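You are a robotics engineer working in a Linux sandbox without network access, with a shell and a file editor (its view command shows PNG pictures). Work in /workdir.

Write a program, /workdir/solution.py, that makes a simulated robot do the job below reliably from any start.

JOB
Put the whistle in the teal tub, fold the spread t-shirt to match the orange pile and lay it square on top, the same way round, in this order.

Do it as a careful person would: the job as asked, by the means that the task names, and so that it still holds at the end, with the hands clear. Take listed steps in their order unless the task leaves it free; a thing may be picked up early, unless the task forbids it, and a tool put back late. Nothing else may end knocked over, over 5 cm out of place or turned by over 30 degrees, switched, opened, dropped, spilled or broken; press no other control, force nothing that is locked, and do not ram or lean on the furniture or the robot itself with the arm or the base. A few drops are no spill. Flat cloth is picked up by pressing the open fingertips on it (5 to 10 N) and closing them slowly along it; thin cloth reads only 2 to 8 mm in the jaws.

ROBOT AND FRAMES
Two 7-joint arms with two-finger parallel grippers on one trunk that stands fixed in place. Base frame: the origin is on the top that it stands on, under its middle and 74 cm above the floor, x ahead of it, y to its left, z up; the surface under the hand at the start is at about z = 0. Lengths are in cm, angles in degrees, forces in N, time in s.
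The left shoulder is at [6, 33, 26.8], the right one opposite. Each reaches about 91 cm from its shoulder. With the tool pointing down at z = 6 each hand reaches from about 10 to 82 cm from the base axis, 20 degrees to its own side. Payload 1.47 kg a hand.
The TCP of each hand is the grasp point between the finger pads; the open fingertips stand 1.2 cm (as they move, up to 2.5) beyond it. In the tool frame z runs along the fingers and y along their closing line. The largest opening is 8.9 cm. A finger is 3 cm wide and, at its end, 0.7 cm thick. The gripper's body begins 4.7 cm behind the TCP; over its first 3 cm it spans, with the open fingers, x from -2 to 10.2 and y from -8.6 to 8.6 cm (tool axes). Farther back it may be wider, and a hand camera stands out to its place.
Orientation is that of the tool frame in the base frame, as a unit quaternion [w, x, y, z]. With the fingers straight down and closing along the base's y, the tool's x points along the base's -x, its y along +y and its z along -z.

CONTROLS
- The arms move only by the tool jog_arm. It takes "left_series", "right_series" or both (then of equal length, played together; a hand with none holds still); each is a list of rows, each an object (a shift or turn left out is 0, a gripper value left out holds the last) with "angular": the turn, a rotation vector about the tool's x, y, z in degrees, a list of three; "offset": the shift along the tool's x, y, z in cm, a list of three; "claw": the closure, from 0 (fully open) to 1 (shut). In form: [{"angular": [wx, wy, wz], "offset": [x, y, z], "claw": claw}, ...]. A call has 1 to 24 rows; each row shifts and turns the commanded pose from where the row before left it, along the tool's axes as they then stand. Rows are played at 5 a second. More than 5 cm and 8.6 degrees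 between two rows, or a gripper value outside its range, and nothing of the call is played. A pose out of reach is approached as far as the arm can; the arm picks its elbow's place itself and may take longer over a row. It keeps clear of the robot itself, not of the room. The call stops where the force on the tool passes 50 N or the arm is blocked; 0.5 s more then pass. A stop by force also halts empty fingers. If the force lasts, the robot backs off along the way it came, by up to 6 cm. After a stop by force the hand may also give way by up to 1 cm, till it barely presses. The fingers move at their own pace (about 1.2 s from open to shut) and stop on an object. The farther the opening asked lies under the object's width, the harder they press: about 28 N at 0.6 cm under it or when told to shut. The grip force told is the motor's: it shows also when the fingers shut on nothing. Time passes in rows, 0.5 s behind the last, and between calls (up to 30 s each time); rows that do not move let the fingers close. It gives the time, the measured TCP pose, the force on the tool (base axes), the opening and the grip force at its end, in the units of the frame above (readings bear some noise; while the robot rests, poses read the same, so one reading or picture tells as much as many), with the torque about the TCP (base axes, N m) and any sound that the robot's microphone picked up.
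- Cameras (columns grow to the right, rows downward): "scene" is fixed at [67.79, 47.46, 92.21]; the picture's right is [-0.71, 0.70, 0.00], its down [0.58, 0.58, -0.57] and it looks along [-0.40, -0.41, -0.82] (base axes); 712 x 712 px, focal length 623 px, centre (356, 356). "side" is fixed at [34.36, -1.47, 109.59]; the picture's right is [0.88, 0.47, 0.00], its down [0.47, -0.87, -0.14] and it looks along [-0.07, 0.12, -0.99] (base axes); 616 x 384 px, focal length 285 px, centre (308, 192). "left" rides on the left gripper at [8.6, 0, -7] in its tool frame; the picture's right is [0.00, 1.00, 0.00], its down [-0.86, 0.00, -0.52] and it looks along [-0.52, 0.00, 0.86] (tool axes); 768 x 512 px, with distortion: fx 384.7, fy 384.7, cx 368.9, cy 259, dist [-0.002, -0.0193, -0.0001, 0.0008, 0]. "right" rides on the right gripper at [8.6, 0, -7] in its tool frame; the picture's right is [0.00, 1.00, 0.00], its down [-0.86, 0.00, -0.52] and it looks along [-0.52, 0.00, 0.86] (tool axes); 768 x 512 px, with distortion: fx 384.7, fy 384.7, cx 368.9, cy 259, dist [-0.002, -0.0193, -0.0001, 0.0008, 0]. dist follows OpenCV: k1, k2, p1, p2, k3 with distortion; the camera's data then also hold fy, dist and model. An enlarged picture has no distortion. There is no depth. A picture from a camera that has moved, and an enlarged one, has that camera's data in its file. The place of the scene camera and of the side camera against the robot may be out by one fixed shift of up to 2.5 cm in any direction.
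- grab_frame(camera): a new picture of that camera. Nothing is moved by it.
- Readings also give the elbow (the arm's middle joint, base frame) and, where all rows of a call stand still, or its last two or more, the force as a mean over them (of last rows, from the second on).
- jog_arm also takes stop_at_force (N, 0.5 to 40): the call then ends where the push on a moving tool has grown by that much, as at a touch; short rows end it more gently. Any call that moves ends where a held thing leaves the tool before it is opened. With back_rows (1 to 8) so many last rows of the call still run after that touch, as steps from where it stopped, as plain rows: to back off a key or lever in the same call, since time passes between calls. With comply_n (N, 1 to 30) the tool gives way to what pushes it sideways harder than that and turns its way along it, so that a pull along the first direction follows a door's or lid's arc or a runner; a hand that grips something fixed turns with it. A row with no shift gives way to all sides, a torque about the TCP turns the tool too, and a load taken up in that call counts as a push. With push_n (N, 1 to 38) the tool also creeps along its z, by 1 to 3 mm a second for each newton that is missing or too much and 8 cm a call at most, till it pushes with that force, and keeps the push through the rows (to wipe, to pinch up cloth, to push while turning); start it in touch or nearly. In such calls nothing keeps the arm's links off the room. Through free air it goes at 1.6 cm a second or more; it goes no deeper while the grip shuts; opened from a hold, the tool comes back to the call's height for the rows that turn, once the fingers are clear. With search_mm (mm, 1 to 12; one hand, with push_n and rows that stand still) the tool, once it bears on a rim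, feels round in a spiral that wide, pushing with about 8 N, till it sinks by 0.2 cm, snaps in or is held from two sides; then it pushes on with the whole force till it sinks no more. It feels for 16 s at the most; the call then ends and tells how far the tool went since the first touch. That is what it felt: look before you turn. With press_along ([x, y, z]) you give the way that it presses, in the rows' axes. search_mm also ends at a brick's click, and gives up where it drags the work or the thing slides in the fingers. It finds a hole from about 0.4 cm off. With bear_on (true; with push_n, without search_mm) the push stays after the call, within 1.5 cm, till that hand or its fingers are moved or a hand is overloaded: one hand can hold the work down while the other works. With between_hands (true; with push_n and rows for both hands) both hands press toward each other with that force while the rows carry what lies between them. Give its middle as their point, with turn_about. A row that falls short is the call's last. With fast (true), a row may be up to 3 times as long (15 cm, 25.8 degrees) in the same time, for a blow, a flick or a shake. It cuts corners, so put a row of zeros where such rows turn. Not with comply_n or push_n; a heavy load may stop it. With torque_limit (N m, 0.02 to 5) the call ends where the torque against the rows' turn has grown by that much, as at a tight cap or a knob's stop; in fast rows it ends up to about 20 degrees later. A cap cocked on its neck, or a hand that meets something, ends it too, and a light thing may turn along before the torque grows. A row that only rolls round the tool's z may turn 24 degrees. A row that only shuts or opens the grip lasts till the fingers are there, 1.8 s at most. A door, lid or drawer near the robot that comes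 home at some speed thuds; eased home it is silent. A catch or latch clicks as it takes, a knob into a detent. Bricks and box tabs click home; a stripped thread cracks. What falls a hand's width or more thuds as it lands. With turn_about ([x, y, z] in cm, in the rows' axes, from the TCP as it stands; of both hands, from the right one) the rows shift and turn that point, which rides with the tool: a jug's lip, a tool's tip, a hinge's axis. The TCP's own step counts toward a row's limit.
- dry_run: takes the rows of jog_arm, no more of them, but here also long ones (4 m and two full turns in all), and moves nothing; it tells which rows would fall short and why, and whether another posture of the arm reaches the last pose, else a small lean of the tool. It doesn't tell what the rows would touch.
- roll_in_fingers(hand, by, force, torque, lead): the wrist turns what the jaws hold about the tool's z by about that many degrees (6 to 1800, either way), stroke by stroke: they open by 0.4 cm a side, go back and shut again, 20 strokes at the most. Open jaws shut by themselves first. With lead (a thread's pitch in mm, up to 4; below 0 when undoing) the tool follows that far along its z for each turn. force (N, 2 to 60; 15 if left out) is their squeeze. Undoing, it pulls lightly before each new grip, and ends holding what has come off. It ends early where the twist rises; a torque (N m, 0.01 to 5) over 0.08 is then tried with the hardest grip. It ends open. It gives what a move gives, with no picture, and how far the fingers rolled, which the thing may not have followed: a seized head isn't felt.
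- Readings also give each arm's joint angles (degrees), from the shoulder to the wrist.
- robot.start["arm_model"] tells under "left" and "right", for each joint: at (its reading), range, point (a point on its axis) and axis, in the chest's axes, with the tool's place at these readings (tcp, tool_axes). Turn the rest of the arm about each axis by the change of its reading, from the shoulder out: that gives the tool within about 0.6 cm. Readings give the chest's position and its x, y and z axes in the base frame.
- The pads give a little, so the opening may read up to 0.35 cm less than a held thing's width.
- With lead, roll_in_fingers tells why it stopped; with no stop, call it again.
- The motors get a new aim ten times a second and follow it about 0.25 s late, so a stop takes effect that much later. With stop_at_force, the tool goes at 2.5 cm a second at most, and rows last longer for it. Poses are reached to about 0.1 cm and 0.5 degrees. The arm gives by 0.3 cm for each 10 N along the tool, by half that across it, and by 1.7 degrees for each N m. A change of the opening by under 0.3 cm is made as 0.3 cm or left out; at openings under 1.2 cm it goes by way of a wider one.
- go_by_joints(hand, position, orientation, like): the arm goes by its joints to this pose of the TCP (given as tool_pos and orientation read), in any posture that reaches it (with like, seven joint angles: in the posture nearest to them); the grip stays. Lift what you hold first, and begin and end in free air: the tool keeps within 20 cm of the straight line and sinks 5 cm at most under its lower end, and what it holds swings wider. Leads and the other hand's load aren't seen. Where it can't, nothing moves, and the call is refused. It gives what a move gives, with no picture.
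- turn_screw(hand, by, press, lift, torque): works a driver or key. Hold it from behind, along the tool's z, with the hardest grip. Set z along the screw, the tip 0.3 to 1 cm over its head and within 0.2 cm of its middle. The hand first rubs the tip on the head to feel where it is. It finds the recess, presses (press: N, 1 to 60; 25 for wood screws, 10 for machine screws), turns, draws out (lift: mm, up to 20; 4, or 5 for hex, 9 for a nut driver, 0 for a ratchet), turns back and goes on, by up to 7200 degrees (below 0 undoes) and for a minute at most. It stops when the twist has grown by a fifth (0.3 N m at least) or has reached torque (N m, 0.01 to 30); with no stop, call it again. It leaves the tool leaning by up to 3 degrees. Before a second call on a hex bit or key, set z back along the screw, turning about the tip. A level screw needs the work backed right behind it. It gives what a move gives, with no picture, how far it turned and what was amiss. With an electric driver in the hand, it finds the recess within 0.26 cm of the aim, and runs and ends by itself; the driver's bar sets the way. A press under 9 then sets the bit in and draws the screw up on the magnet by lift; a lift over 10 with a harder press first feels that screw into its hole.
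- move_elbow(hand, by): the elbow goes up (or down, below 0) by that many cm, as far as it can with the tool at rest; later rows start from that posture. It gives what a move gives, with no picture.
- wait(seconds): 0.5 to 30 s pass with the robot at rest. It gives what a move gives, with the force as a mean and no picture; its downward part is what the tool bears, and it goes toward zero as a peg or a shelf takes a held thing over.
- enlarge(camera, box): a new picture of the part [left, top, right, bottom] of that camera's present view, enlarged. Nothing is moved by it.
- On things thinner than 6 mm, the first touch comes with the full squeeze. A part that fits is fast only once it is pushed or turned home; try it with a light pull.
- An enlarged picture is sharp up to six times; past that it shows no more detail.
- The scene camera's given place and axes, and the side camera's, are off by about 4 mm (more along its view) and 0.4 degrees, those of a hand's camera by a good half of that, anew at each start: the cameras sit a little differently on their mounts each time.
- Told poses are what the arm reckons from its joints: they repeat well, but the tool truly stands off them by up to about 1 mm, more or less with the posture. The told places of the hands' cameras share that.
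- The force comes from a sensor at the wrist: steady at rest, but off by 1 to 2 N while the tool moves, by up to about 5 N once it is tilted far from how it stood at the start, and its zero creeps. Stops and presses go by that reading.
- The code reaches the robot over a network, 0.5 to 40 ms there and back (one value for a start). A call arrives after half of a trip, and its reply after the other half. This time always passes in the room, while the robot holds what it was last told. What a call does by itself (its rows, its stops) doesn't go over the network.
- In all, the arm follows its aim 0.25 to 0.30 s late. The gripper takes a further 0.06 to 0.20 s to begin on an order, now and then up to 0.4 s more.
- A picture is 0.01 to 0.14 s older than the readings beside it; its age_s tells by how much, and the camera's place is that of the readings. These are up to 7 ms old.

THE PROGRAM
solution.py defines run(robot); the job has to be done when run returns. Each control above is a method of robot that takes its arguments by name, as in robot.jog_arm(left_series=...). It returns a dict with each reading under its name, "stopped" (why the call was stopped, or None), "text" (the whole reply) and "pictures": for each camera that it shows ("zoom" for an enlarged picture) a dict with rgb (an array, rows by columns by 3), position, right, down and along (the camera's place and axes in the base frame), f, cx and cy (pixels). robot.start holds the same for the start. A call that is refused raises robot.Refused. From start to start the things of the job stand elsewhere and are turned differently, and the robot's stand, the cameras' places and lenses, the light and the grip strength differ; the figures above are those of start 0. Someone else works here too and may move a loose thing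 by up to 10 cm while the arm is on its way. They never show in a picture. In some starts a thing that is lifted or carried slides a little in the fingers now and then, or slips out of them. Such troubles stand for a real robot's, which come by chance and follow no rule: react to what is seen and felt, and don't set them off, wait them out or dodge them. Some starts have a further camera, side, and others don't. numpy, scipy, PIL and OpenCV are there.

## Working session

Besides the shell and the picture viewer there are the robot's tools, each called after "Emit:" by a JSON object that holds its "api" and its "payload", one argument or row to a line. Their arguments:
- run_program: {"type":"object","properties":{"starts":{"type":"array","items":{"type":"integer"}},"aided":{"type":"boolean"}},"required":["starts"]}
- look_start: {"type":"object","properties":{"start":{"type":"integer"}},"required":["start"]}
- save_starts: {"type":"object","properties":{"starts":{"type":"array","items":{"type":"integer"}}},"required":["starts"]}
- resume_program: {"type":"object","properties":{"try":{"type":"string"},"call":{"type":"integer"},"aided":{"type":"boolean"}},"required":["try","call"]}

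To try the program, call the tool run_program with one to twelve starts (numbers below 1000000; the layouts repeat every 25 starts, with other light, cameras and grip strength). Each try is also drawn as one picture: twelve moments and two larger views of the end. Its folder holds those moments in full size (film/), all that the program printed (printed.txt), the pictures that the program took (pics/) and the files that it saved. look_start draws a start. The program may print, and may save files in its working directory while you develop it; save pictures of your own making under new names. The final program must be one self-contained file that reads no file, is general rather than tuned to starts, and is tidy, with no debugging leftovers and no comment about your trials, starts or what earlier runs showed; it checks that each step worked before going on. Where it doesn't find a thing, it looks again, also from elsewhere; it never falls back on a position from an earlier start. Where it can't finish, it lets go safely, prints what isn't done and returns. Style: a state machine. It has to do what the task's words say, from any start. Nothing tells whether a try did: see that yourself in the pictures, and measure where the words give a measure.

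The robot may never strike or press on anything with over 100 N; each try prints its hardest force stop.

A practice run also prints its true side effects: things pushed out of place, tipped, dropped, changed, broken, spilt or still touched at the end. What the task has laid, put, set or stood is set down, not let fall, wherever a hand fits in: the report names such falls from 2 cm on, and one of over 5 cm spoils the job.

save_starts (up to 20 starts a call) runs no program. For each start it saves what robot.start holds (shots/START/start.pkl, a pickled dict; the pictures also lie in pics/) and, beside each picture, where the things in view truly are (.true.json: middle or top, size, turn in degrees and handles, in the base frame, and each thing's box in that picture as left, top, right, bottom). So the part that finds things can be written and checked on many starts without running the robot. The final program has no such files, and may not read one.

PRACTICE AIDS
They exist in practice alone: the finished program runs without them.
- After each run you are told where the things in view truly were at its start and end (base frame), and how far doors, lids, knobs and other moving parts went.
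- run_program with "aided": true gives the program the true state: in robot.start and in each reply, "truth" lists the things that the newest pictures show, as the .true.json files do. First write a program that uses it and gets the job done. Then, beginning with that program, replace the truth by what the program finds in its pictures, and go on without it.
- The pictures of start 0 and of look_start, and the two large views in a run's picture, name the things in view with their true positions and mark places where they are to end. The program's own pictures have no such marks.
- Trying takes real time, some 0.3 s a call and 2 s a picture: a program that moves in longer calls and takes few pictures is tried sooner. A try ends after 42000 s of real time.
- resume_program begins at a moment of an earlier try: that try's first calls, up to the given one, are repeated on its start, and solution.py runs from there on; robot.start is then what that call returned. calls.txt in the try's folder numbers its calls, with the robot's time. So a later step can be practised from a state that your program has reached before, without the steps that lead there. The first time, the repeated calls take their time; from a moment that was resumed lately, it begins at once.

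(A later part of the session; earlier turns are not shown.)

```bash
cd /workdir; mkdir -p tools view; cat > tools/sheet.py <<'E'
import sys,cv2,numpy as np
def sheet(files,out,cols,w,labels=None):
    ims=[]
    for i,f in enumerate(files):
        im=cv2.imread(f) if isinstance(f,str) else f
        im=cv2.resize(im,(w,int(im.shape[0]*w/im.shape[1])),interpolation=cv2.INTER_AREA)
        lab=labels[i] if labels else (f[-28:] if isinstance(f,str) else '')
        cv2.putText(im,lab,(3,14),0,0.45,(0,0,0),3);cv2.putText(im,lab,(3,14),0,0.45,(0,255,255),1)
        ims.append(im)
    h=max(i.shape[0] for i in ims)
    ims=[np.vstack([i,np.zeros((h-i.shape[0],w,3),np.uint8)]) for i in ims]
    while len(ims)%cols: ims.append(np.zeros_like(ims[0]))
    cv2.imwrite(out,np.vstack([np.hstack(ims[i:i+cols]) for i in range(0,len(ims),cols)]))
if __name__=='__main__':
    sheet(sys.argv[4:],sys.argv[1],int(sys.argv[2]),int(sys.argv[3]))
E
python3 tools/sheet.py view/a.png 4 450 $(for i in $(seq 1 12); do echo shots/$i/pics/000_scene.png; done)
python3 tools/sheet.py view/b.png 4 450 $(for i in $(seq 13 24); do echo shots/$i/pics/000_scene.png; done)
```

```text
(no output)
```

View /workdir/view/a.png

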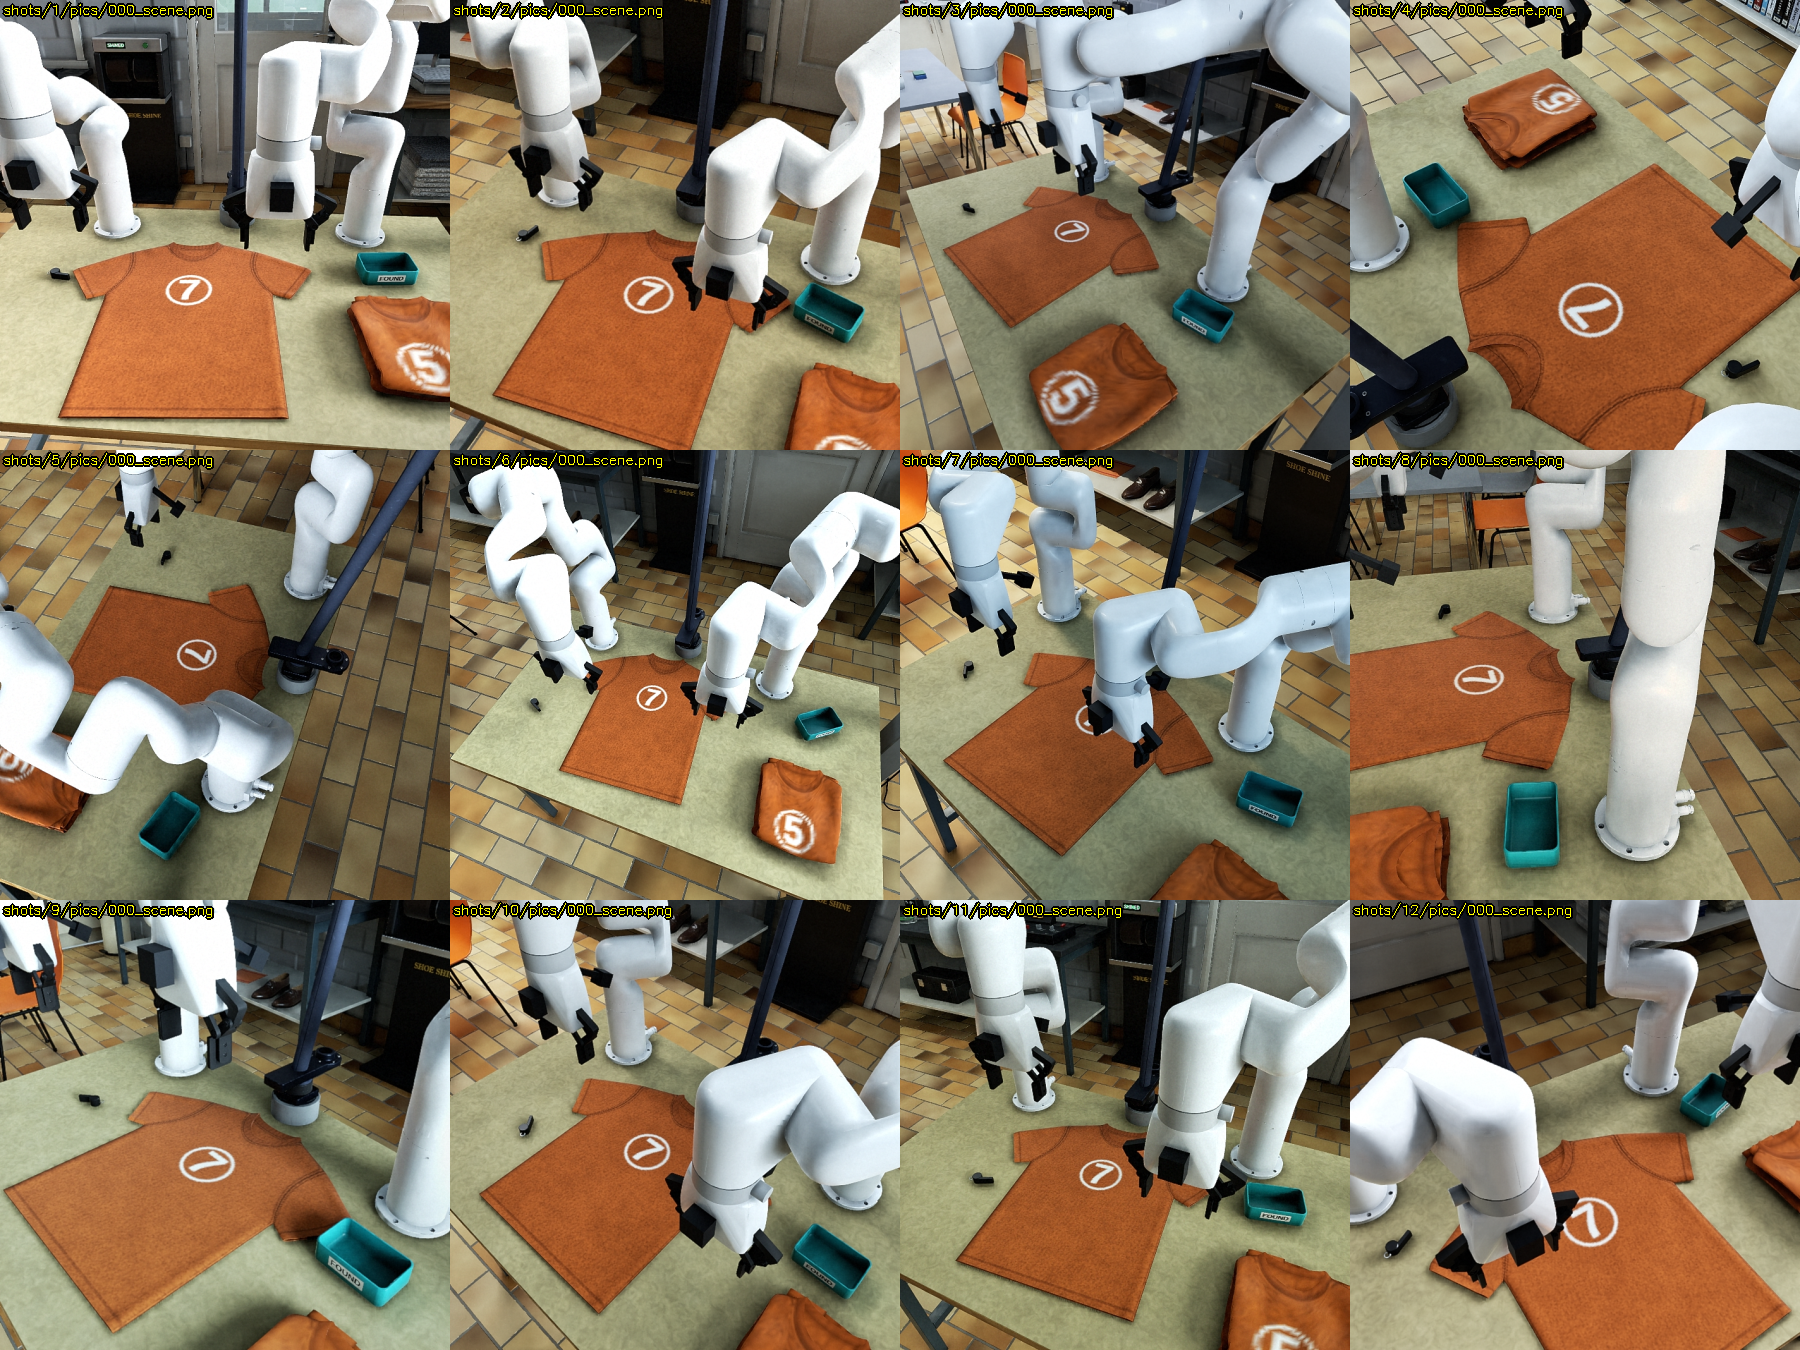

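View /workdir/view/b.png

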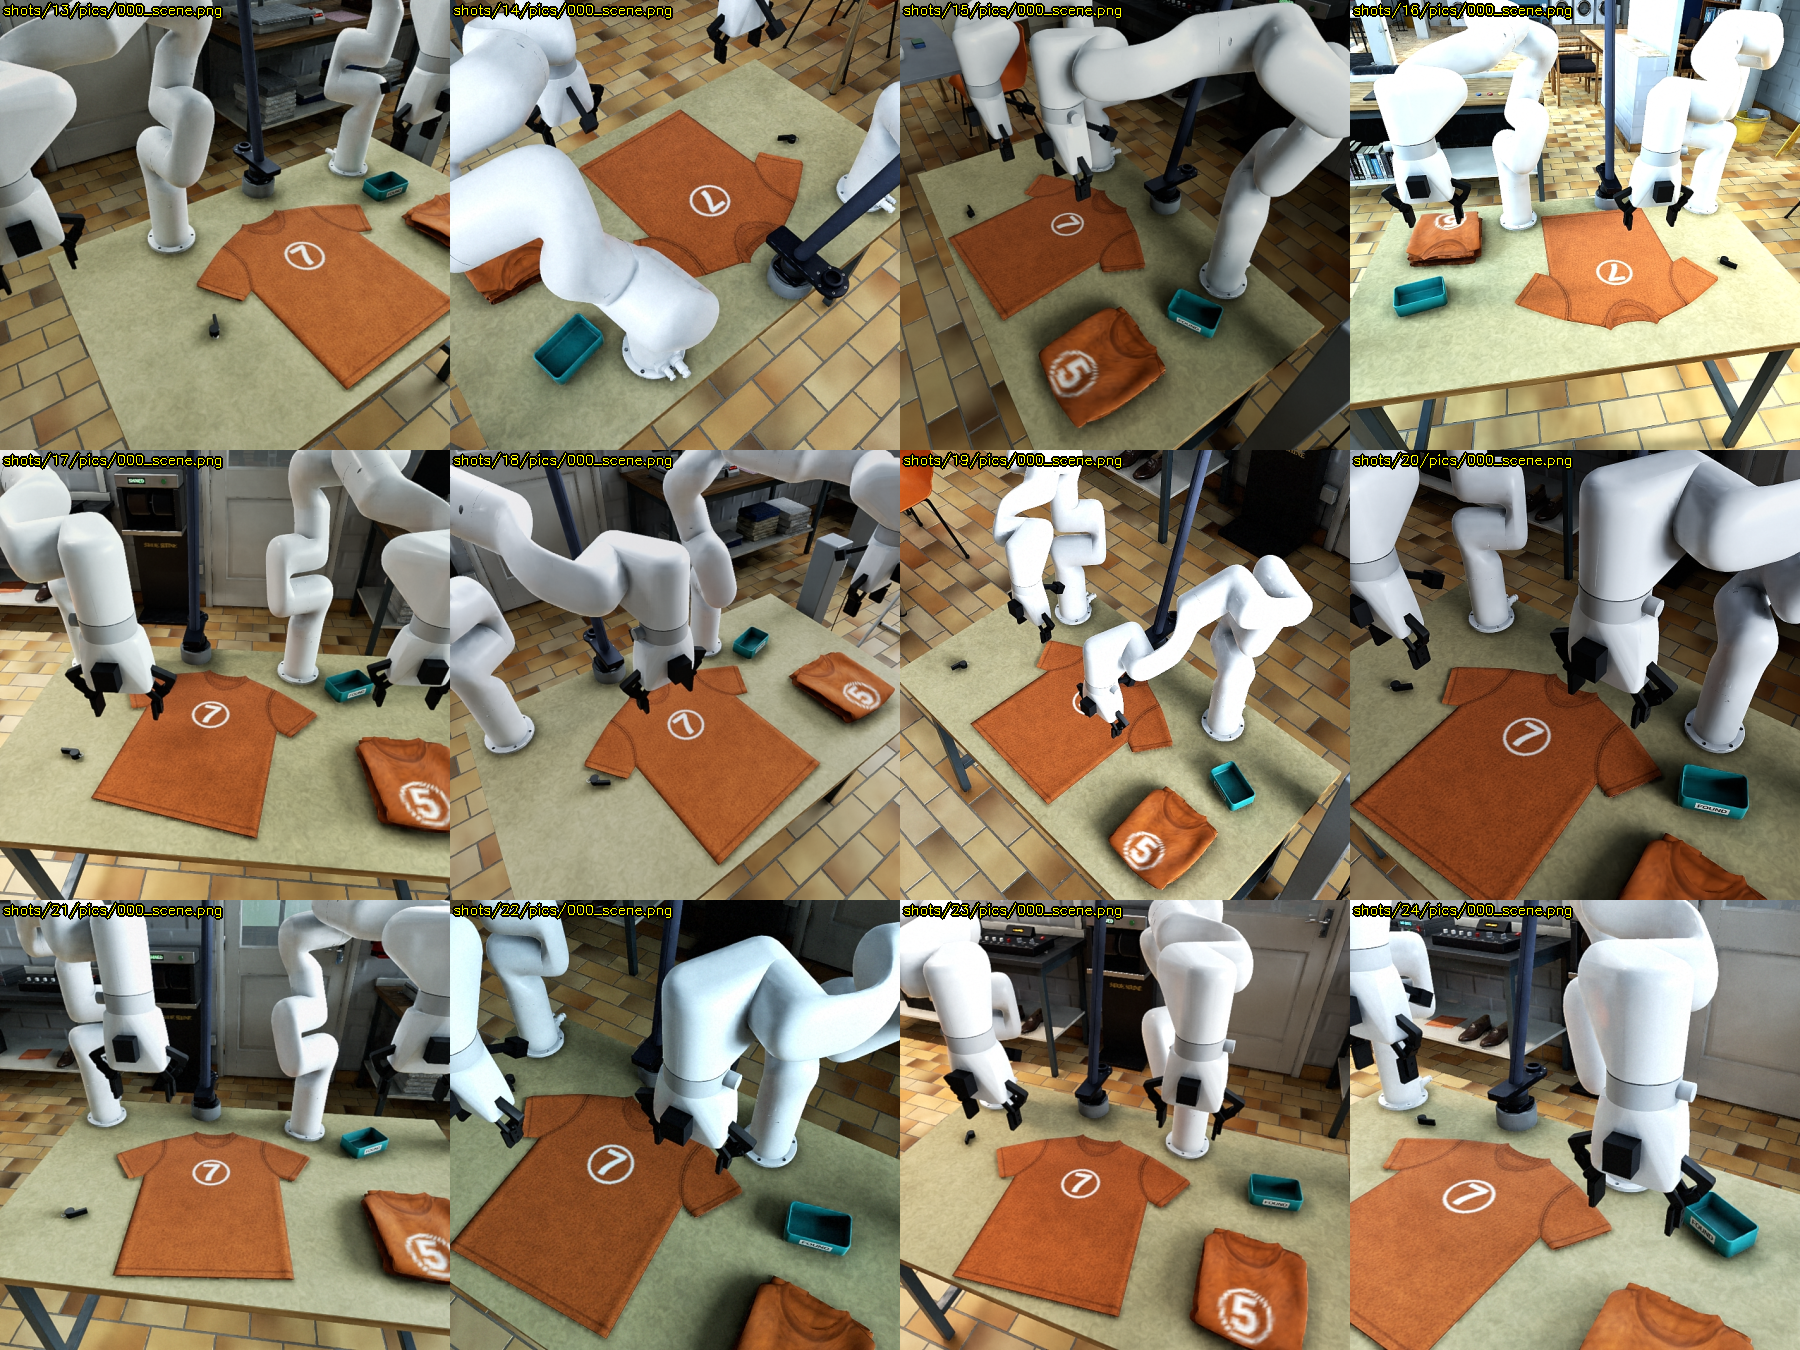

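```bash
cd /workdir; mkdir -p exp; cat > exp/lib.py <<'E'
import time, math, pickle
import numpy as np, cv2
from scipy.spatial.transform import Rotation as Rot

HANDS = ("left", "right")
def V(*a): return np.array(a, float)
def unit(v): v=np.asarray(v,float); return v/np.linalg.norm(v)
def rot(axis, deg): return Rot.from_rotvec(unit(axis)*math.radians(deg)).as_matrix()
DOWN = np.diag([-1.0, 1.0, -1.0])
def down(yaw): return rot([0,0,1], yaw) @ DOWN

class Rig:
    def __init__(s, robot):
        s.robot = robot; s.last = robot.start; s.n = 0; s.t0=time.time()
    def pos(s, h): return np.array(s.last[h+"_tool_pos"], float)
    def ori(s, h):
        w,x,y,z = s.last[h+"_orientation"]; return Rot.from_quat([x,y,z,w]).as_matrix()
    def call(s, name, **kw):
        r = getattr(s.robot, name)(**kw); s.n += 1
        if "left_tool_pos" in r: s.last = r
        return r
    def log(s, tag):
        r=s.last
        print(f"[{s.n}] {tag} t={r['t']} real={time.time()-s.t0:.0f} stop={r['stopped']}")
        for h in HANDS:
            print("    ",h,r[h+"_tool_pos"],"F",r[h+"_force"],"w",r[h+"_gripper_width"],"g",r[h+"_grip_force"],"J",r[h+"_joint angles"])
    def rows(s, h, poses, claws=None):
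        p,R = s.pos(h), s.ori(h); out=[]
        for i,(q,Q) in enumerate(poses):
            row={"offset":(R.T@(q-p)).tolist(),"angular":np.degrees(Rot.from_matrix(R.T@Q).as_rotvec()).tolist()}
            if claws is not None and claws[i] is not None: row["claw"]=float(claws[i])
            out.append(row); p,R=q,Q
        return out
    def play(s, series, **kw):
        n=len(next(iter(series.values())))
        for i in range(0,n,24):
            r=s.call("jog_arm", **{h+"_series":rows[i:i+24] for h,rows in series.items()}, **kw)
            if r["stopped"]: break
        return r
    def move(s, goals, step=4.0, turn=8.0, claw=None, **kw):
        """goals: hand -> list of (p,R) waypoints (same count)"""
        goals={h:(g if isinstance(g,list) else [g]) for h,g in goals.items()}
        cur={h:(s.pos(h),s.ori(h)) for h in goals}; poses={h:[] for h in goals}
        for k in range(len(next(iter(goals.values())))):
            n=1; seg={}
            for h in goals:
                p,R=cur[h]; q,Q=goals[h][k]
                q=p if q is None else np.array(q,float); Q=R if Q is None else Q
                rv=Rot.from_matrix(R.T@Q).as_rotvec()
                n=max(n,math.ceil(np.linalg.norm(q-p)/step),math.ceil(math.degrees(np.linalg.norm(rv))/turn))
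                seg[h]=(p,R,q,rv); cur[h]=(q,Q)
            for h,(p,R,q,rv) in seg.items():
                poses[h]+=[(p+(q-p)*i/n,R@Rot.from_rotvec(rv*i/n).as_matrix()) for i in range(1,n+1)]
        return s.play({h:s.rows(h,poses[h],None if claw is None else [claw]*len(poses[h])) for h in goals}, **kw)
    def claw(s, hands, values, **kw):
        return s.play({h:[{"claw":float(v)} for v in values] for h in hands}, **kw)
    def snap(s, cam):
        return s.call("grab_frame",camera=cam)["pictures"][cam]
def truth(r,name):
    t=r.get("truth")
    if isinstance(t,dict): t=t.get("things")
    return [x for x in t if x["name"]==name and "centre" in x]
E
cat > exp/e1.py <<'E'
def run(robot):
    g=Rig(robot)
    print(robot.start.get("truth"))
    r=g.move({"left":(V(45,45,25),down(0)),"right":(V(18,-2,20),down(0))}); g.log("look")
    print(r["text"]); print(list(r["pictures"]), r.get("truth"))
    g.snap("left"); g.snap("right"); g.log("snap")
    g.move({"right":(V(30,-15,4),down(0))},claw=0.5); g.log("above")
    r=g.move({"right":(V(30,-15,0),down(0))},step=1,stop_at_force=4); g.log("touch")
    r=g.claw(["right"],list(np.linspace(.5,1,12))+[1]*3,push_n=7); g.log("pinch"); print(r["text"])
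    g.snap("right")
    g.move({"right":(V(30,-15,10),down(0))},step=2); g.log("lift")
    g.snap("right"); g.snap("scene")
    g.move({"right":(V(30,-5,30),down(0))},step=2); g.log("lift")
    g.snap("right"); g.snap("scene"); g.snap("side")
    r=g.move({"right":(V(30,15,10),down(0))},step=2); g.log("over")
    g.snap("right"); g.snap("scene"); r=g.call("grab_frame",camera="side"); print(r.get("truth"))
E
cat exp/lib.py exp/e1.py > solution.py
```

```text
(no output)
```

Emit:
{"api": "run_program", "payload": {
  "starts": [0],
  "aided": true
}}

```text
start 0: the program ran to its end; ended at 19 s after 18 calls; force stops 0; side effects: team shirt is still touched; picture: runs/003_start0/film.png
truly, at the start (base frame, cm): whistle middle [51.2, -26.1, 0.9], turned -80.0 degrees; teal tub top [22.6, 46.7, 0.4], turned 73.0 degrees; orange t-shirt middle [31.9, 0.7, 0.2], its own corners (two of the hem, then the upper outer ends) [[60.1, -13.8, 0.2], [55.1, 22.3, 0.3], [15.6, 26.1, 0.3], [23.1, -28.2, 0.3]], the middle of its top edge [9.7, -2.4, 0.2], 100% lying open; folded orange t-shirt middle [45.5, 45.3, 3.1], turned 91.0 degrees; folded orange t-shirt middle [44.7, 44.8, 1.0], turned 89.0 degrees; teal tub middle [22.6, 46.7, 2.0], turned 73.0 degrees
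truly, at the end (base frame, cm): whistle middle [51.2, -26.1, 0.9], turned -80.0 degrees; teal tub top [22.6, 46.7, 0.4], turned 73.0 degrees; orange t-shirt middle [29.6, 4.8, 2.3], its own corners (two of the hem, then the upper outer ends) [[29.4, -6.0, 0.3], [49.4, 10.0, 0.3], [11.2, 9.5, 0.2], [29.4, 4.6, 2.4]], the middle of its top edge [20.1, -2.0, 2.7], 37% lying open; folded orange t-shirt middle [45.5, 45.3, 3.1], turned 91.0 degrees; folded orange t-shirt middle [44.7, 44.8, 1.0], turned 89.0 degrees; teal tub middle [22.6, 46.7, 2.0], turned 73.0 degrees
eft_orientation: [0.001, 0.0, 1.0, 0.0]
left_force: [0.0, -0.2, 0.1]
left_mean force: [-0.04, -0.19, 0.07]
left_torque: [0.03, 0.0, 0.01]
left_gripper_width: 8.88
left_grip_force: 0.0
left_joint angles: [70.2, -49.8, -66.0, 123.2, -44.6, 84.6, -159.9]
left_elbow: [3.4, 54.41, 47.31]
right_tool_pos: [30.05, -14.89, 2.69]
right_orientation: [0.0, 0.0, 1.0, 0.003]
right_force: [-0.3, -0.1, 5.6]
right_mean force: [-0.17, 0.01, 6.91]
right_torque: [0.06, -0.02, -0.01]
right_gripper_width: 0.37
right_grip_force: 28.1
right_joint angles: [40.7, -4.8, -4.0, 163.5, 0.0, 21.1, -143.2]
right_elbow: [8.29, -31.49, 56.4]
right joints allow a turn about the tool's z of: [320.0, -30.0]
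chest position: [0.0, -0.02, 26.8]
chest axes: [[1.0, 0.0, 0.0001], [0.0, 1.0, 0.0], [-0.0001, 0.0, 1.0]]
[8] lift t=12.5 real=288 stop=None
     left [44.97, 45.06, 25.02] F [-0.2, -0.3, 0.2] w 8.88 g 0.0 J [70.2, -49.8, -66.0, 123.1, -44.6, 84.6, -159.9]
     right [29.92, -15.03, 9.8] F [0.0, -0.3, -0.4] w 0.37 g 27.7 J [39.9, -20.5, -3.1, 161.1, -2.1, 39.5, -141.4]
[11] lift t=15.5 real=432 stop=None
     left [44.96, 45.06, 25.02] F [-0.1, -0.2, 0.0] w 8.88 g 0.1 J [70.2, -49.8, -66.0, 123.2, -44.6, 84.6, -159.9]
     right [30.08, -4.99, 29.97] F [-0.1, -0.4, -0.6] w 0.37 g 28.2 J [45.0, -21.2, 3.6, 126.1, 1.5, 75.2, -132.1]
[15] over t=19.2 real=578 stop=None
     left [44.96, 45.06, 25.02] F [-0.1, -0.1, 0.1] w 8.88 g 0.1 J [70.2, -49.8, -66.0, 123.2, -44.6, 84.6, -159.9]
     right [30.1, 14.94, 10.0] F [-0.4, -0.7, 0.2] w 0.37 g 27.6 J [52.6, 21.8, 11.7, 111.2, -6.4, 47.5, -111.8]
[{'name': 'whistle', 'centre': [51.2, -26.1, 0.9], 'size': [4.9, 2.2, 1.8], 'yaw': -80.0, 'tilt': 0, 'foot_top_z': [0.0, 1.8]}, {'name': 'teal tub', 'top': [22.6, 46.7, 0.4], 'size': [11.0, 6.6], 'yaw': 73.0}, {'name': 'orange t-shirt', 'centre': [29.6, 4.8, 2.3], 'corners': [[48.6, -5.3, 1.9], [49.4, 10.0, 0.3], [11.3, 10.7, 0.3], [17.4, -5.6, 0.3]], 'top_z': 9.3, 'own_corners': [[29.4, -6.0, 0.3], [49.4, 10.0, 0.3], [11.2, 9.5, 0.2], [29.4, 4.6, 2.4]], 'lies_open': 0.37, 'neck': [20.1, -2.0, 2.7]}, {'name': 'folded orange t-shirt', 'centre': [45.5, 45.3, 3.1], 'size': [21.5, 24.4, 2.1], 'yaw': 91.0, 'tilt': 0, 'foot_top_z': [2.1, 4.1]}, {'name': 'folded orange t-shirt', 'centre': [44.7, 44.8, 1.0], 'size': [21.5, 24.4, 2.1], 'yaw': 89.0, 'tilt': 0, 'foot_top_z': [-0.2, 2.2]}, {'name': 'teal tub', 'centre': [22.6, 46.7, 2.0], 'size': [12.0, 7.5, 4.0], 'yaw': 73.0, 'tilt': 0, 'foot_top_z':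 [0.0, 4.0]}]
```

```bash
cd /workdir; ls -R runs/003_start0 | head -80; cat runs/003_start0/calls.txt | cut -c1-200; head -c 5000 runs/003_start0/printed.txt | tail -c 3800; ps aux | head -30
```

```text
runs/003_start0:
calls.txt
film
film.png
pics
printed.txt
solution.py

runs/003_start0/film:
00_0s.png
01_5s.png
02_5s.png
03_11s.png
04_11s.png
05_13s.png
06_13s.png
07_16s.png
08_16s.png
09_19s.png
10_19s.png
11_19s.png

runs/003_start0/pics:
000_left.json
000_left.png
000_right.json
000_right.png
000_scene.json
000_scene.png
000_side.json
000_side.png
002_left.json
002_left.png
003_right.json
003_right.png
009_right.json
009_right.png
011_right.json
011_right.png
012_scene.json
012_scene.png
014_right.json
014_right.png
015_scene.json
015_scene.png
016_side.json
016_side.png
018_right.json
018_right.png
019_scene.json
019_scene.png
020_side.json
020_side.png
1 1.9 s jog_arm
2 1.9 s grab_frame
3 1.9 s grab_frame
4 3.9 s jog_arm
5 5.3 s jog_arm
6 11.1 s jog_arm
7 11.1 s grab_frame
8 12.5 s jog_arm
9 12.5 s grab_frame
10 12.5 s grab_frame
11 15.5 s jog_arm
12 15.5 s grab_frame
13 15.6 s grab_frame
14 15.6 s grab_frame
15 19.2 s jog_arm
16 19.2 s grab_frame
17 19.2 s grab_frame
18 19.2 s grab_frame
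 [44.96, 45.09, 25.02]
left_orientation: [0.0, 0.0, 1.0, -0.001]
left_force: [0.0, -0.3, 0.0]
left_torque: [0.04, -0.01, 0.01]
left_gripper_width: 8.88
left_grip_force: 0.0
left_joint angles: [70.3, -49.9, -66.1, 123.0, -44.5, 84.7, -160.0]
left_elbow: [3.4, 54.41, 47.31]
right_tool_pos: [17.94, -2.0, 20.03]
right_orientation: [0.002, -0.002, 1.0, -0.002]
right_force: [0.1, -0.3, 0.3]
right_torque: [0.05, 0.01, 0.01]
right_gripper_width: 8.88
right_grip_force: 0.0
right_joint angles: [53.6, -26.0, 14.3, 145.8, 6.9, 59.8, -117.2]
right_elbow: [0.01, -38.92, 55.4]
left joints allow a turn about the tool's z of: [30.0, -360.0]
right joints allow a turn about the tool's z of: [340.0, -120.0]
chest position: [0.0, -0.02, 26.8]
chest axes: [[1.0, 0.0, 0.0], [0.0, 1.0, 0.0], [0.0, 0.0, 1.0]]
[] [{'name': 'whistle', 'centre': [51.2, -26.1, 0.9], 'size': [4.9, 2.2, 1.8], 'yaw': -80.0, 'tilt': 0, 'foot_top_z': [0.0, 1.8]}, {'name': 'teal tub', 'top': [22.6, 46.7, 0.4], 'size': [11.0, 6.6], 'yaw': 73.0}, {'name': 'orange t-shirt', 'centre': [31.9, 0.7, 0.2], 'corners': [[60.1, -13.8, 0.2], [55.1, 22.3, 0.3], [15.6, 26.1, 0.3], [23.1, -28.2, 0.3]], 'top_z': 0.8, 'own_corners': [[60.1, -13.8, 0.2], [55.1, 22.3, 0.3], [15.6, 26.1, 0.3], [23.1, -28.2, 0.3]], 'lies_open': 1.0, 'neck': [9.7, -2.4, 0.2]}, {'name': 'folded orange t-shirt', 'centre': [45.5, 45.3, 3.1], 'size': [21.5, 24.4, 2.1], 'yaw': 91.0, 'tilt': 0, 'foot_top_z': [2.1, 4.1]}, {'name': 'folded orange t-shirt', 'centre': [44.7, 44.8, 1.0], 'size': [21.5, 24.4, 2.1], 'yaw': 89.0, 'tilt': 0, 'foot_top_z': [-0.2, 2.2]}, {'name': 'teal tub', 'centre': [22.6, 46.7, 2.0], 'size': [12.0, 7.5, 4.0], 'yaw': 73.0, 'tilt': 0, 'foot_top_z': [0.0, 4.0]}]
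[3] snap t=1.9 real=8 stop=None
     left [44.96, 45.09, 25.02] F [0.0, -0.3, 0.0] w 8.88 g 0.0 J [70.3, -49.9, -66.1, 123.0, -44.5, 84.7, -160.0]
     right [17.94, -2.0, 20.03] F [0.1, -0.3, 0.3] w 8.88 g 0.0 J [53.6, -26.0, 14.3, 145.8, 6.9, 59.8, -117.2]
[4] above t=3.9 real=14 stop=None
     left [44.97, 45.05, 25.01] F [0.0, -0.2, 0.0] w 8.88 g 0.0 J [70.2, -49.8, -66.0, 123.2, -44.6, 84.6, -159.9]
     right [29.93, -15.02, 3.86] F [-0.2, -0.5, 0.2] w 4.44 g 0.0 J [40.6, -8.0, -4.1, 163.6, -0.3, 24.4, -143.0]
[5] touch t=5.3 real=40 stop=stopped in row 3 (right hand): the force on the tool changed by as much as was asked; the commanded pose now lies on the row's line, as far along as the tool got
     left [44.96, 45.06, 25.02] F [0.0, -0.1, 0.2] w 8.88 g 0.0 J [70.2, -49.8, -66.0, 123.2, -44.6, 84.6, -159.9]
     right [29.98, -14.95, 2.6] F [-0.2, -0.1, 2.6] w 4.44 g 0.0 J [40.7, -4.7, -4.1, 163.6, 0.1, 21.0, -143.3]
[6] pinch t=11.1 real=230 stop=None
     left [44.96, 45.06, 25.02] F [0.0, -0.2, 0.1] w 8.88 g 0.0 J [70.2, -49.8, -66.0, 123.2, -44.6, 84.6, -159.9]
     right [30.05, -14.89, 2.69] F [-0.3, -0.1, 5.6] w 0.37 g 28.1 J [40.7, -4.8, -4.0, 163.5, 0.0, 21.1, -143.2]
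t: 11.1
left_tool_pos: [44.96, 45.06, 25.02]
left_orientation: [0.001, 0.0, 1.0, 0.0]
left_force: [0.0, -0.2, 0.1]
left_mean force: [-0.04, -0.19, 0.07]
left_torque: [0.03, 0.0, 0.01]
left_gripper_width: 8.88
left_grip_force: 0.0
left_joint angles: [70.2, -49.8, -66.0, 123.2, -44.6, 84.6, -159.9]
left_elbow: [3.4, 54.41, 47.31]
right_tool_pos: [30.05, -14.89, 2.69]
right_orientation: [0.0, 0.0, 1.0, 0.003]
right_force: [-0.3, -0.1, 5.6]
right_mean force: [-0.17, 0.01, 6.91]
right_torque: [0.06, -0.02, -0.01]
right_gripper_width: 0.37
right_grip_force: 28.1
right_joint angles: [40.7, -4.8, -4.0, 163.5, 0.0, 21.1, -143.2]
right_elbow: [8.29, -31.49, 56.4]
right joints allow a turn about the tool's z of: [320.0, -30.0]
chest position: [0.0, -0.02, 26.8]
chest axes: [[1.0, 0.0, 0.0001], [0.0, 1.0, 0.0], [-0.0001, 0.0, 1.0]]
[8] lift t=12.5 real=288 stop=None
     leftUSER       PID %CPU %MEM    VSZ   RSS TTY      STAT START   TIME COMMAND
root         1  0.3  0.3  66080 13428 ?        S<Ll 05:42   0:04 /process_api --firecracker-init --addr 0.0.0.0:2024 --max-ws-buffer-size 32768 --block-local-connections --log-vsock-port 5002 --control-vsock-port 5001 --listen-vsock-port 2024 --tcp-readiness-only --auth-required
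root         2  0.0  0.0      0     0 ?        S    05:42   0:00 [kthreadd]
root         3  0.0  0.0      0     0 ?        S    05:42   0:00 [pool_workqueue_release]
root         4  0.0  0.0      0     0 ?        I<   05:42   0:00 [kworker/R-rcu_gp]
root         5  0.0  0.0      0     0 ?        I<   05:42   0:00 [kworker/R-sync_wq]
root         6  0.0  0.0      0     0 ?        I<   05:42   0:00 [kworker/R-kvfree_rcu_reclaim]
root         7  0.0  0.0      0     0 ?        I<   05:42   0:00 [kworker/R-slub_flushwq]
root         8  0.0  0.0      0     0 ?        I<   05:42   0:00 [kworker/R-netns]
root        10  0.0  0.0      0     0 ?        I<   05:42   0:00 [kworker/0:0H-kblockd]
root        11  0.0  0.0      0     0 ?        I    05:42   0:00 [kworker/0:1-events]
root        13  0.0  0.0      0     0 ?        I<   05:42   0:00 [kworker/R-mm_percpu_wq]
root        14  0.0  0.0      0     0 ?        S    05:42   0:00 [ksoftirqd/0]
root        15  0.0  0.0      0     0 ?        I    05:42   0:00 [rcu_preempt]
root        16  0.0  0.0      0     0 ?        S    05:42   0:00 [rcu_exp_par_gp_kthread_worker/0]
root        17  0.0  0.0      0     0 ?        S    05:42   0:00 [rcu_exp_gp_kthread_worker]
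root        18  0.0  0.0      0     0 ?        S    05:42   0:00 [migration/0]
root        19  0.0  0.0      0     0 ?        I<   05:42   0:00 [kworker/R-vmap_drain]
root        20  0.0  0.0      0     0 ?        I<   05:42   0:00 [kworker/R-vmap_drain_helpers]
root        21  0.0  0.0      0     0 ?        S    05:42   0:00 [cpuhp/0]
root        22  0.0  0.0      0     0 ?        S    05:42   0:00 [cpuhp/1]
root        23  0.0  0.0      0     0 ?        S    05:42   0:00 [migration/1]
root        24  0.0  0.0      0     0 ?        S    05:42   0:00 [ksoftirqd/1]
root        25  0.0  0.0      0     0 ?        I    05:42   0:00 [kworker/1:0-virtio_vsock]
root        26  0.0  0.0      0     0 ?        I<   05:42   0:00 [kworker/1:0H-kblockd]
root        27  0.0  0.0      0     0 ?        S    05:42   0:00 [kdevtmpfs]
root        28  0.0  0.0      0     0 ?        I<   05:42   0:00 [kworker/R-inet_frag_wq]
root        29  0.0  0.0      0     0 ?        I    05:42   0:00 [rcu_tasks_kthread]
root        30  0.0  0.0      0     0 ?        I    05:42   0:00 [rcu_tasks_rude_kthread]
root        31  0.0  0.0      0     0 ?        I<   05:42   0:00 [kworker/R-cgroup_pidlist_destroy]
```

View /workdir/runs/003_start0/film.png

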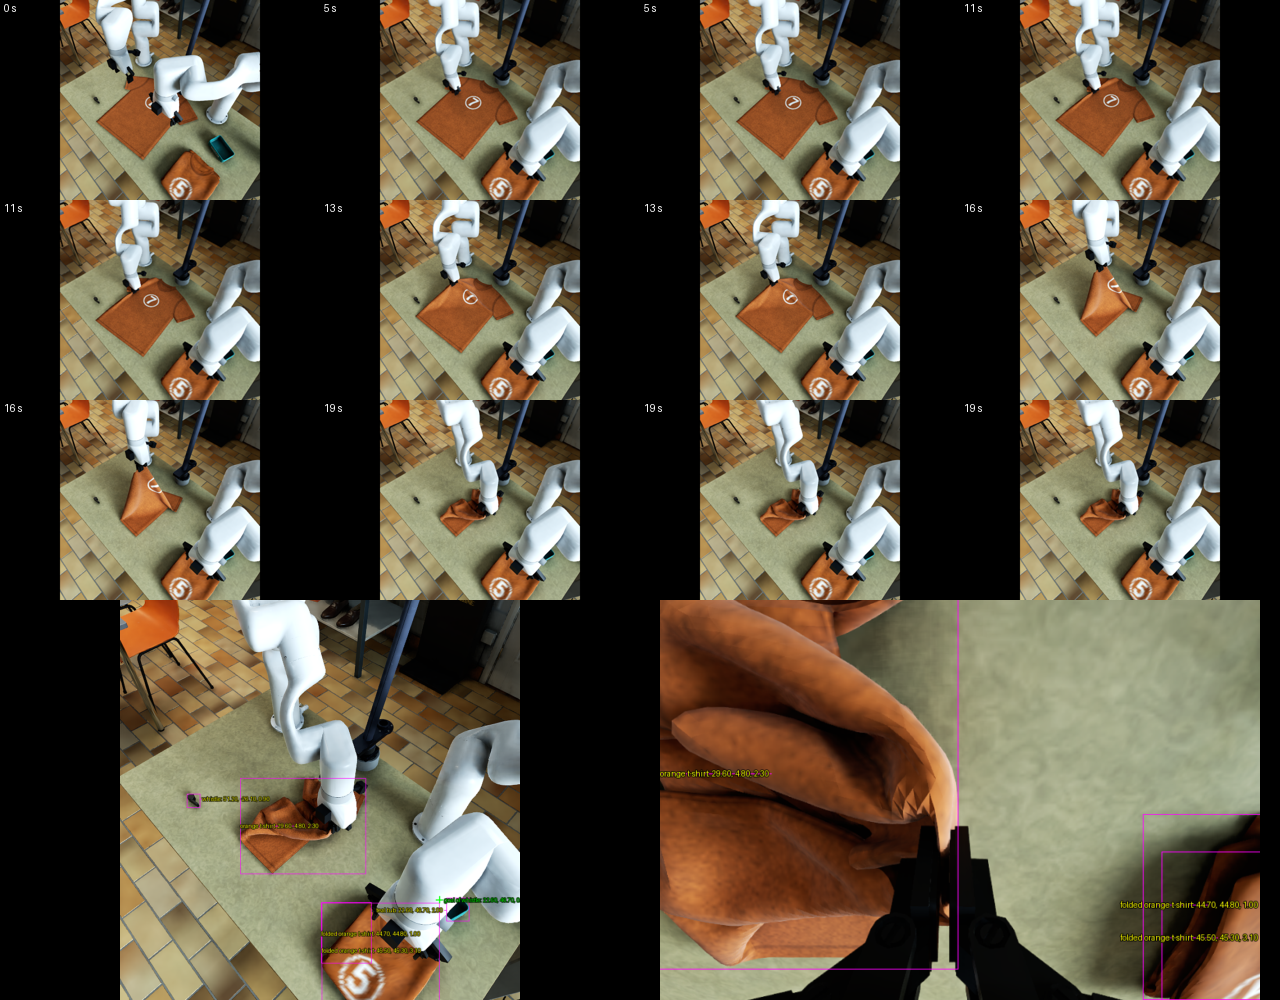

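```bash
cd /workdir; P=runs/003_start0/pics; python3 tools/sheet.py view/a.png 2 768 $P/002_left.png $P/003_right.png $P/009_right.png $P/011_right.png; python3 tools/sheet.py view/b.png 2 712 $P/012_scene.png $P/015_scene.png $P/019_scene.png $P/014_right.png
```

```text
(no output)
```

View /workdir/view/a.png

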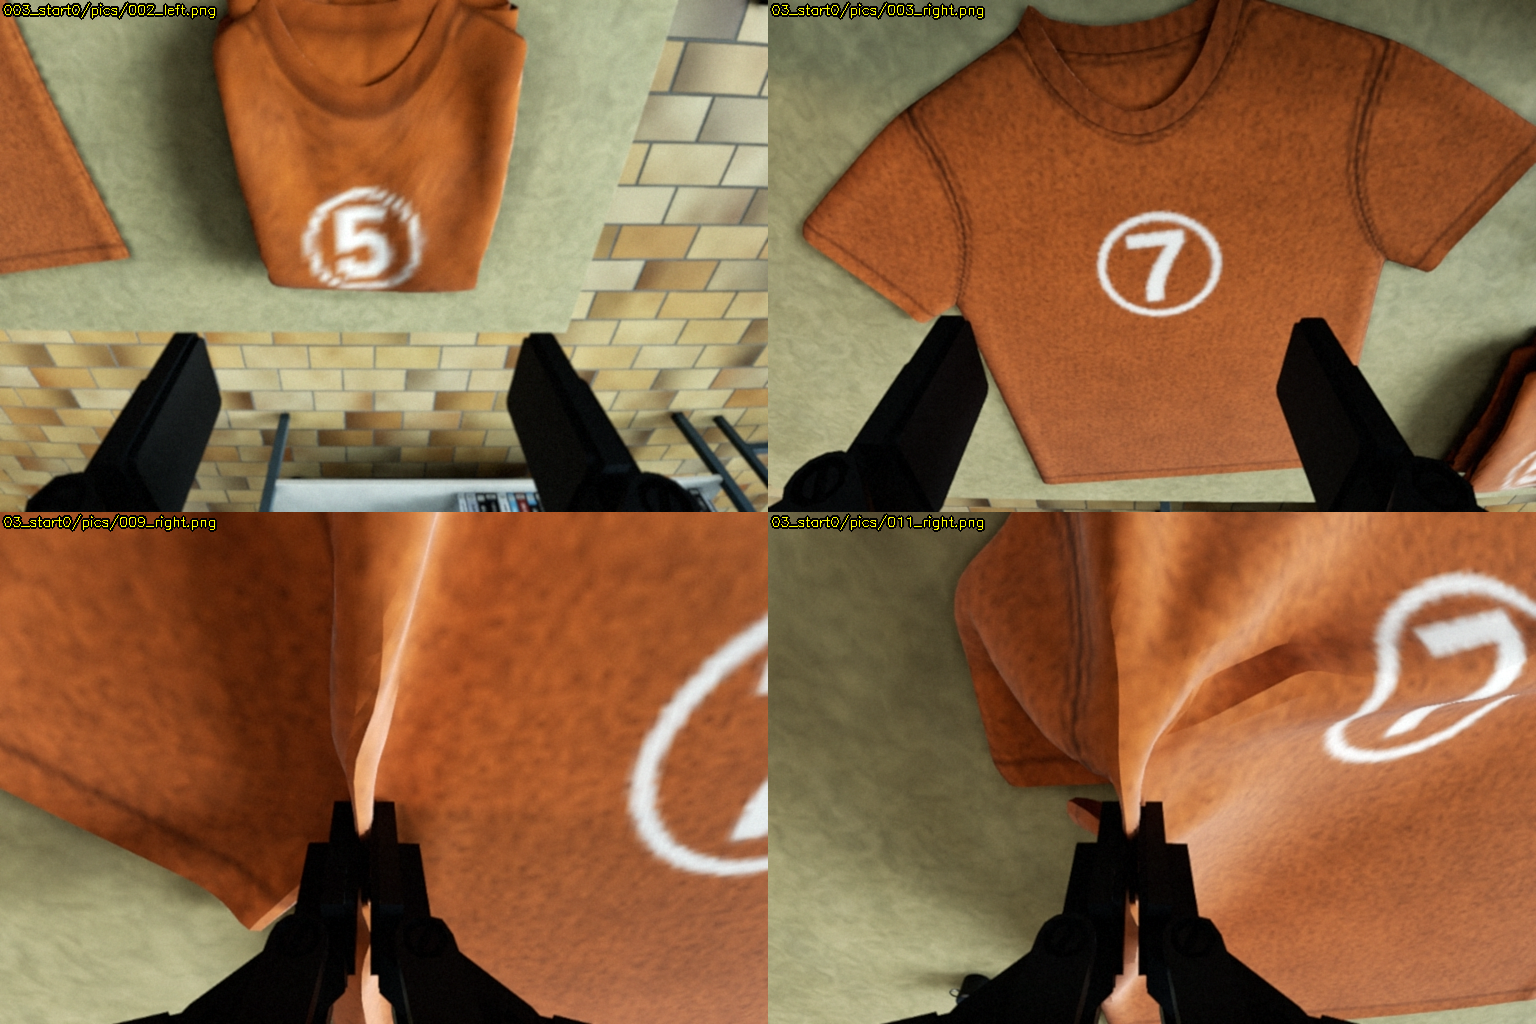

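View /workdir/view/b.png

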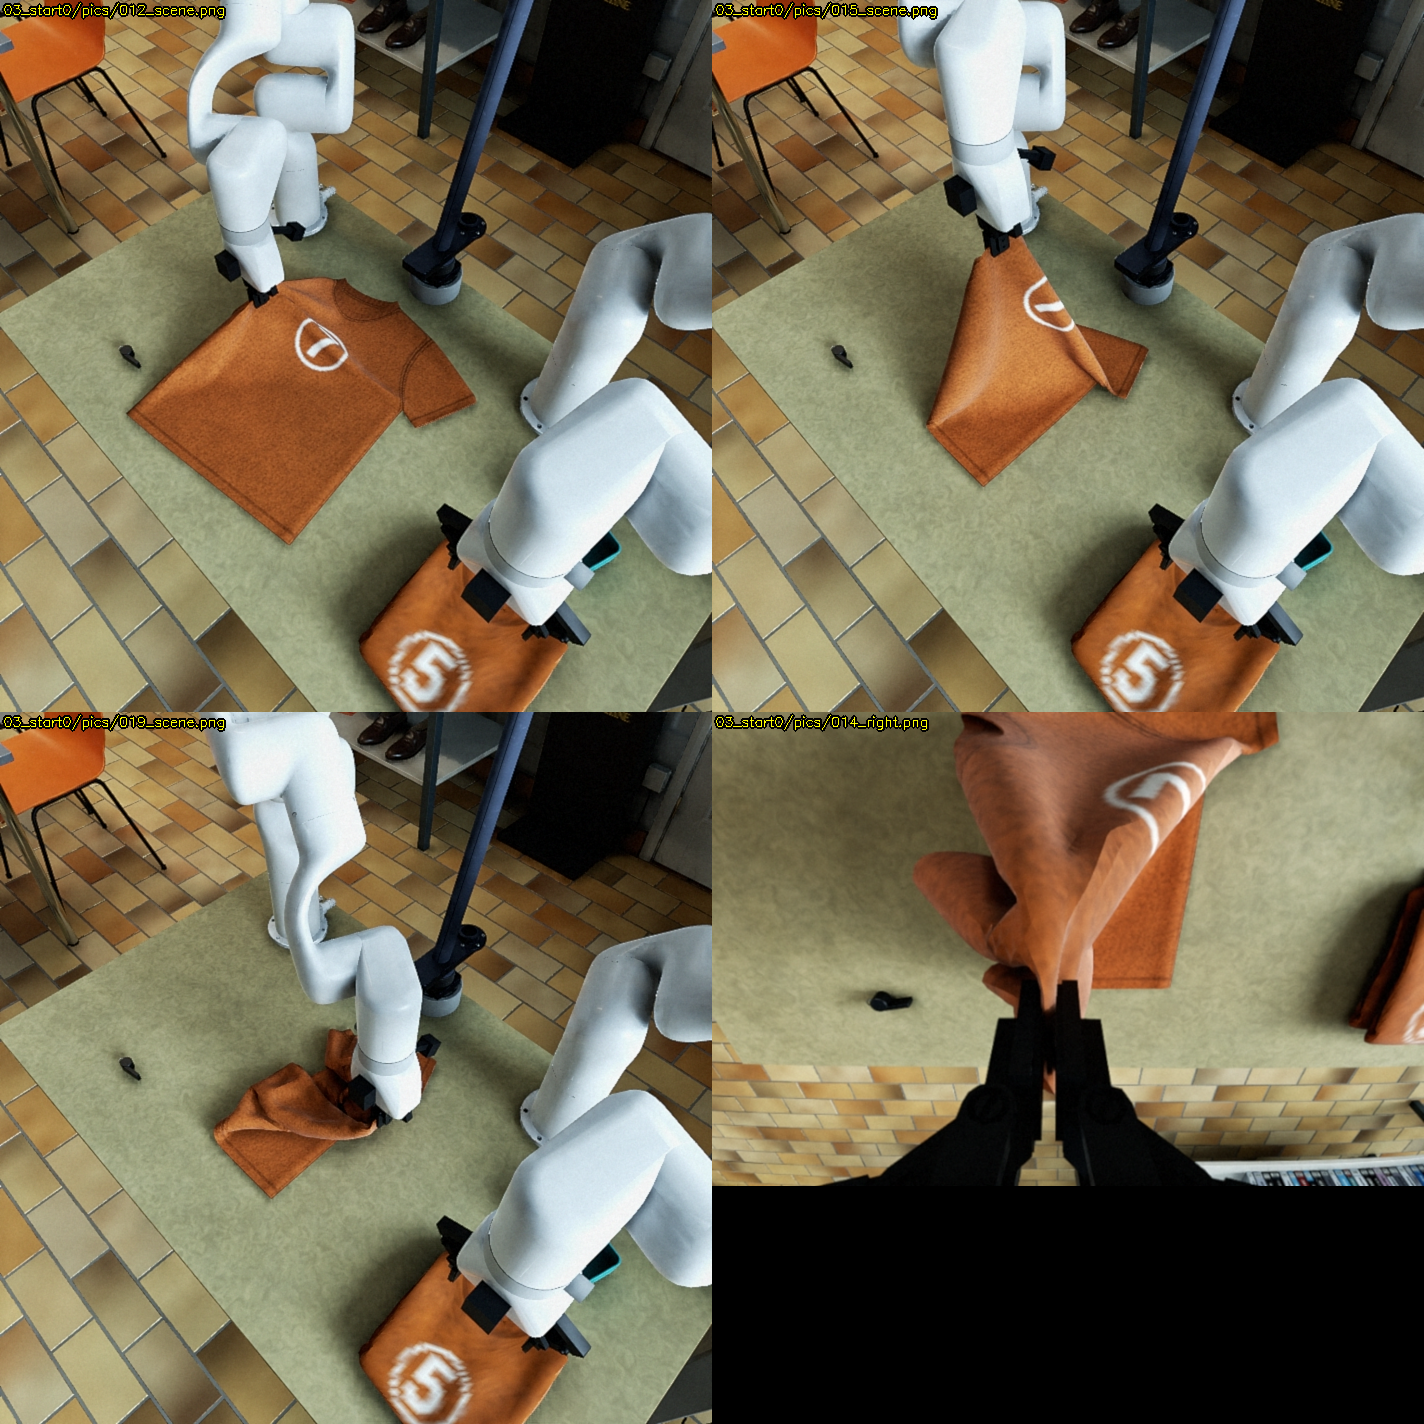

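```bash
cd /workdir; which gcc cc g++ clang tcc rustc go as ld; python3 -c "import numba" ; ls $(python3 -c "import site;print(site.getsitepackages()[0])"); cat > exp/e2.py <<'E'
def run(robot):
    g=Rig(robot)
    print("T0",time.time())
    R=rot([0,1,0],20)@DOWN
    g.move({"left":(V(28,22,45),R),"right":(V(28,-22,45),R)},step=4.8,claw=1.0); g.log("look")
    g.snap("left"); g.snap("right"); g.snap("scene"); g.log("snap")
    print("T1",time.time())
E
cat exp/lib.py exp/e2.py > solution.py
```

```text
OpenGL
PIL
__pycache__
absl
absl_py-2.2.2.dist-info
etils
etils-1.12.0.dist-info
fsspec
fsspec-2024.12.0.dist-info
glfw
glfw-2.10.0.dist-info
importlib_resources
importlib_resources-6.4.4.dist-info
mujoco
mujoco-3.10.0.dist-info
mujoco.libs
numpy
numpy-2.3.5.dist-info
numpy.libs
pillow-12.3.0.dist-info
pillow.libs
pyopengl-3.1.10.dist-info
scipy
scipy-1.16.1.dist-info
scipy.libs
typing_extensions-4.15.0.dist-info
typing_extensions.py
zipp
zipp-3.21.0.dist-info
which: no gcc in (/usr/local/sbin:/usr/local/bin:/usr/sbin:/usr/bin:/sbin:/bin)
which: no cc in (/usr/local/sbin:/usr/local/bin:/usr/sbin:/usr/bin:/sbin:/bin)
which: no g++ in (/usr/local/sbin:/usr/local/bin:/usr/sbin:/usr/bin:/sbin:/bin)
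which: no clang in (/usr/local/sbin:/usr/local/bin:/usr/sbin:/usr/bin:/sbin:/bin)
which: no tcc in (/usr/local/sbin:/usr/local/bin:/usr/sbin:/usr/bin:/sbin:/bin)
which: no rustc in (/usr/local/sbin:/usr/local/bin:/usr/sbin:/usr/bin:/sbin:/bin)
which: no go in (/usr/local/sbin:/usr/local/bin:/usr/sbin:/usr/bin:/sbin:/bin)
which: no as in (/usr/local/sbin:/usr/local/bin:/usr/sbin:/usr/bin:/sbin:/bin)
which: no ld in (/usr/local/sbin:/usr/local/bin:/usr/sbin:/usr/bin:/sbin:/bin)
Traceback (most recent call last):
  File "<string>", line 1, in <module>
    import numba
ModuleNotFoundError: No module named 'numba'
```

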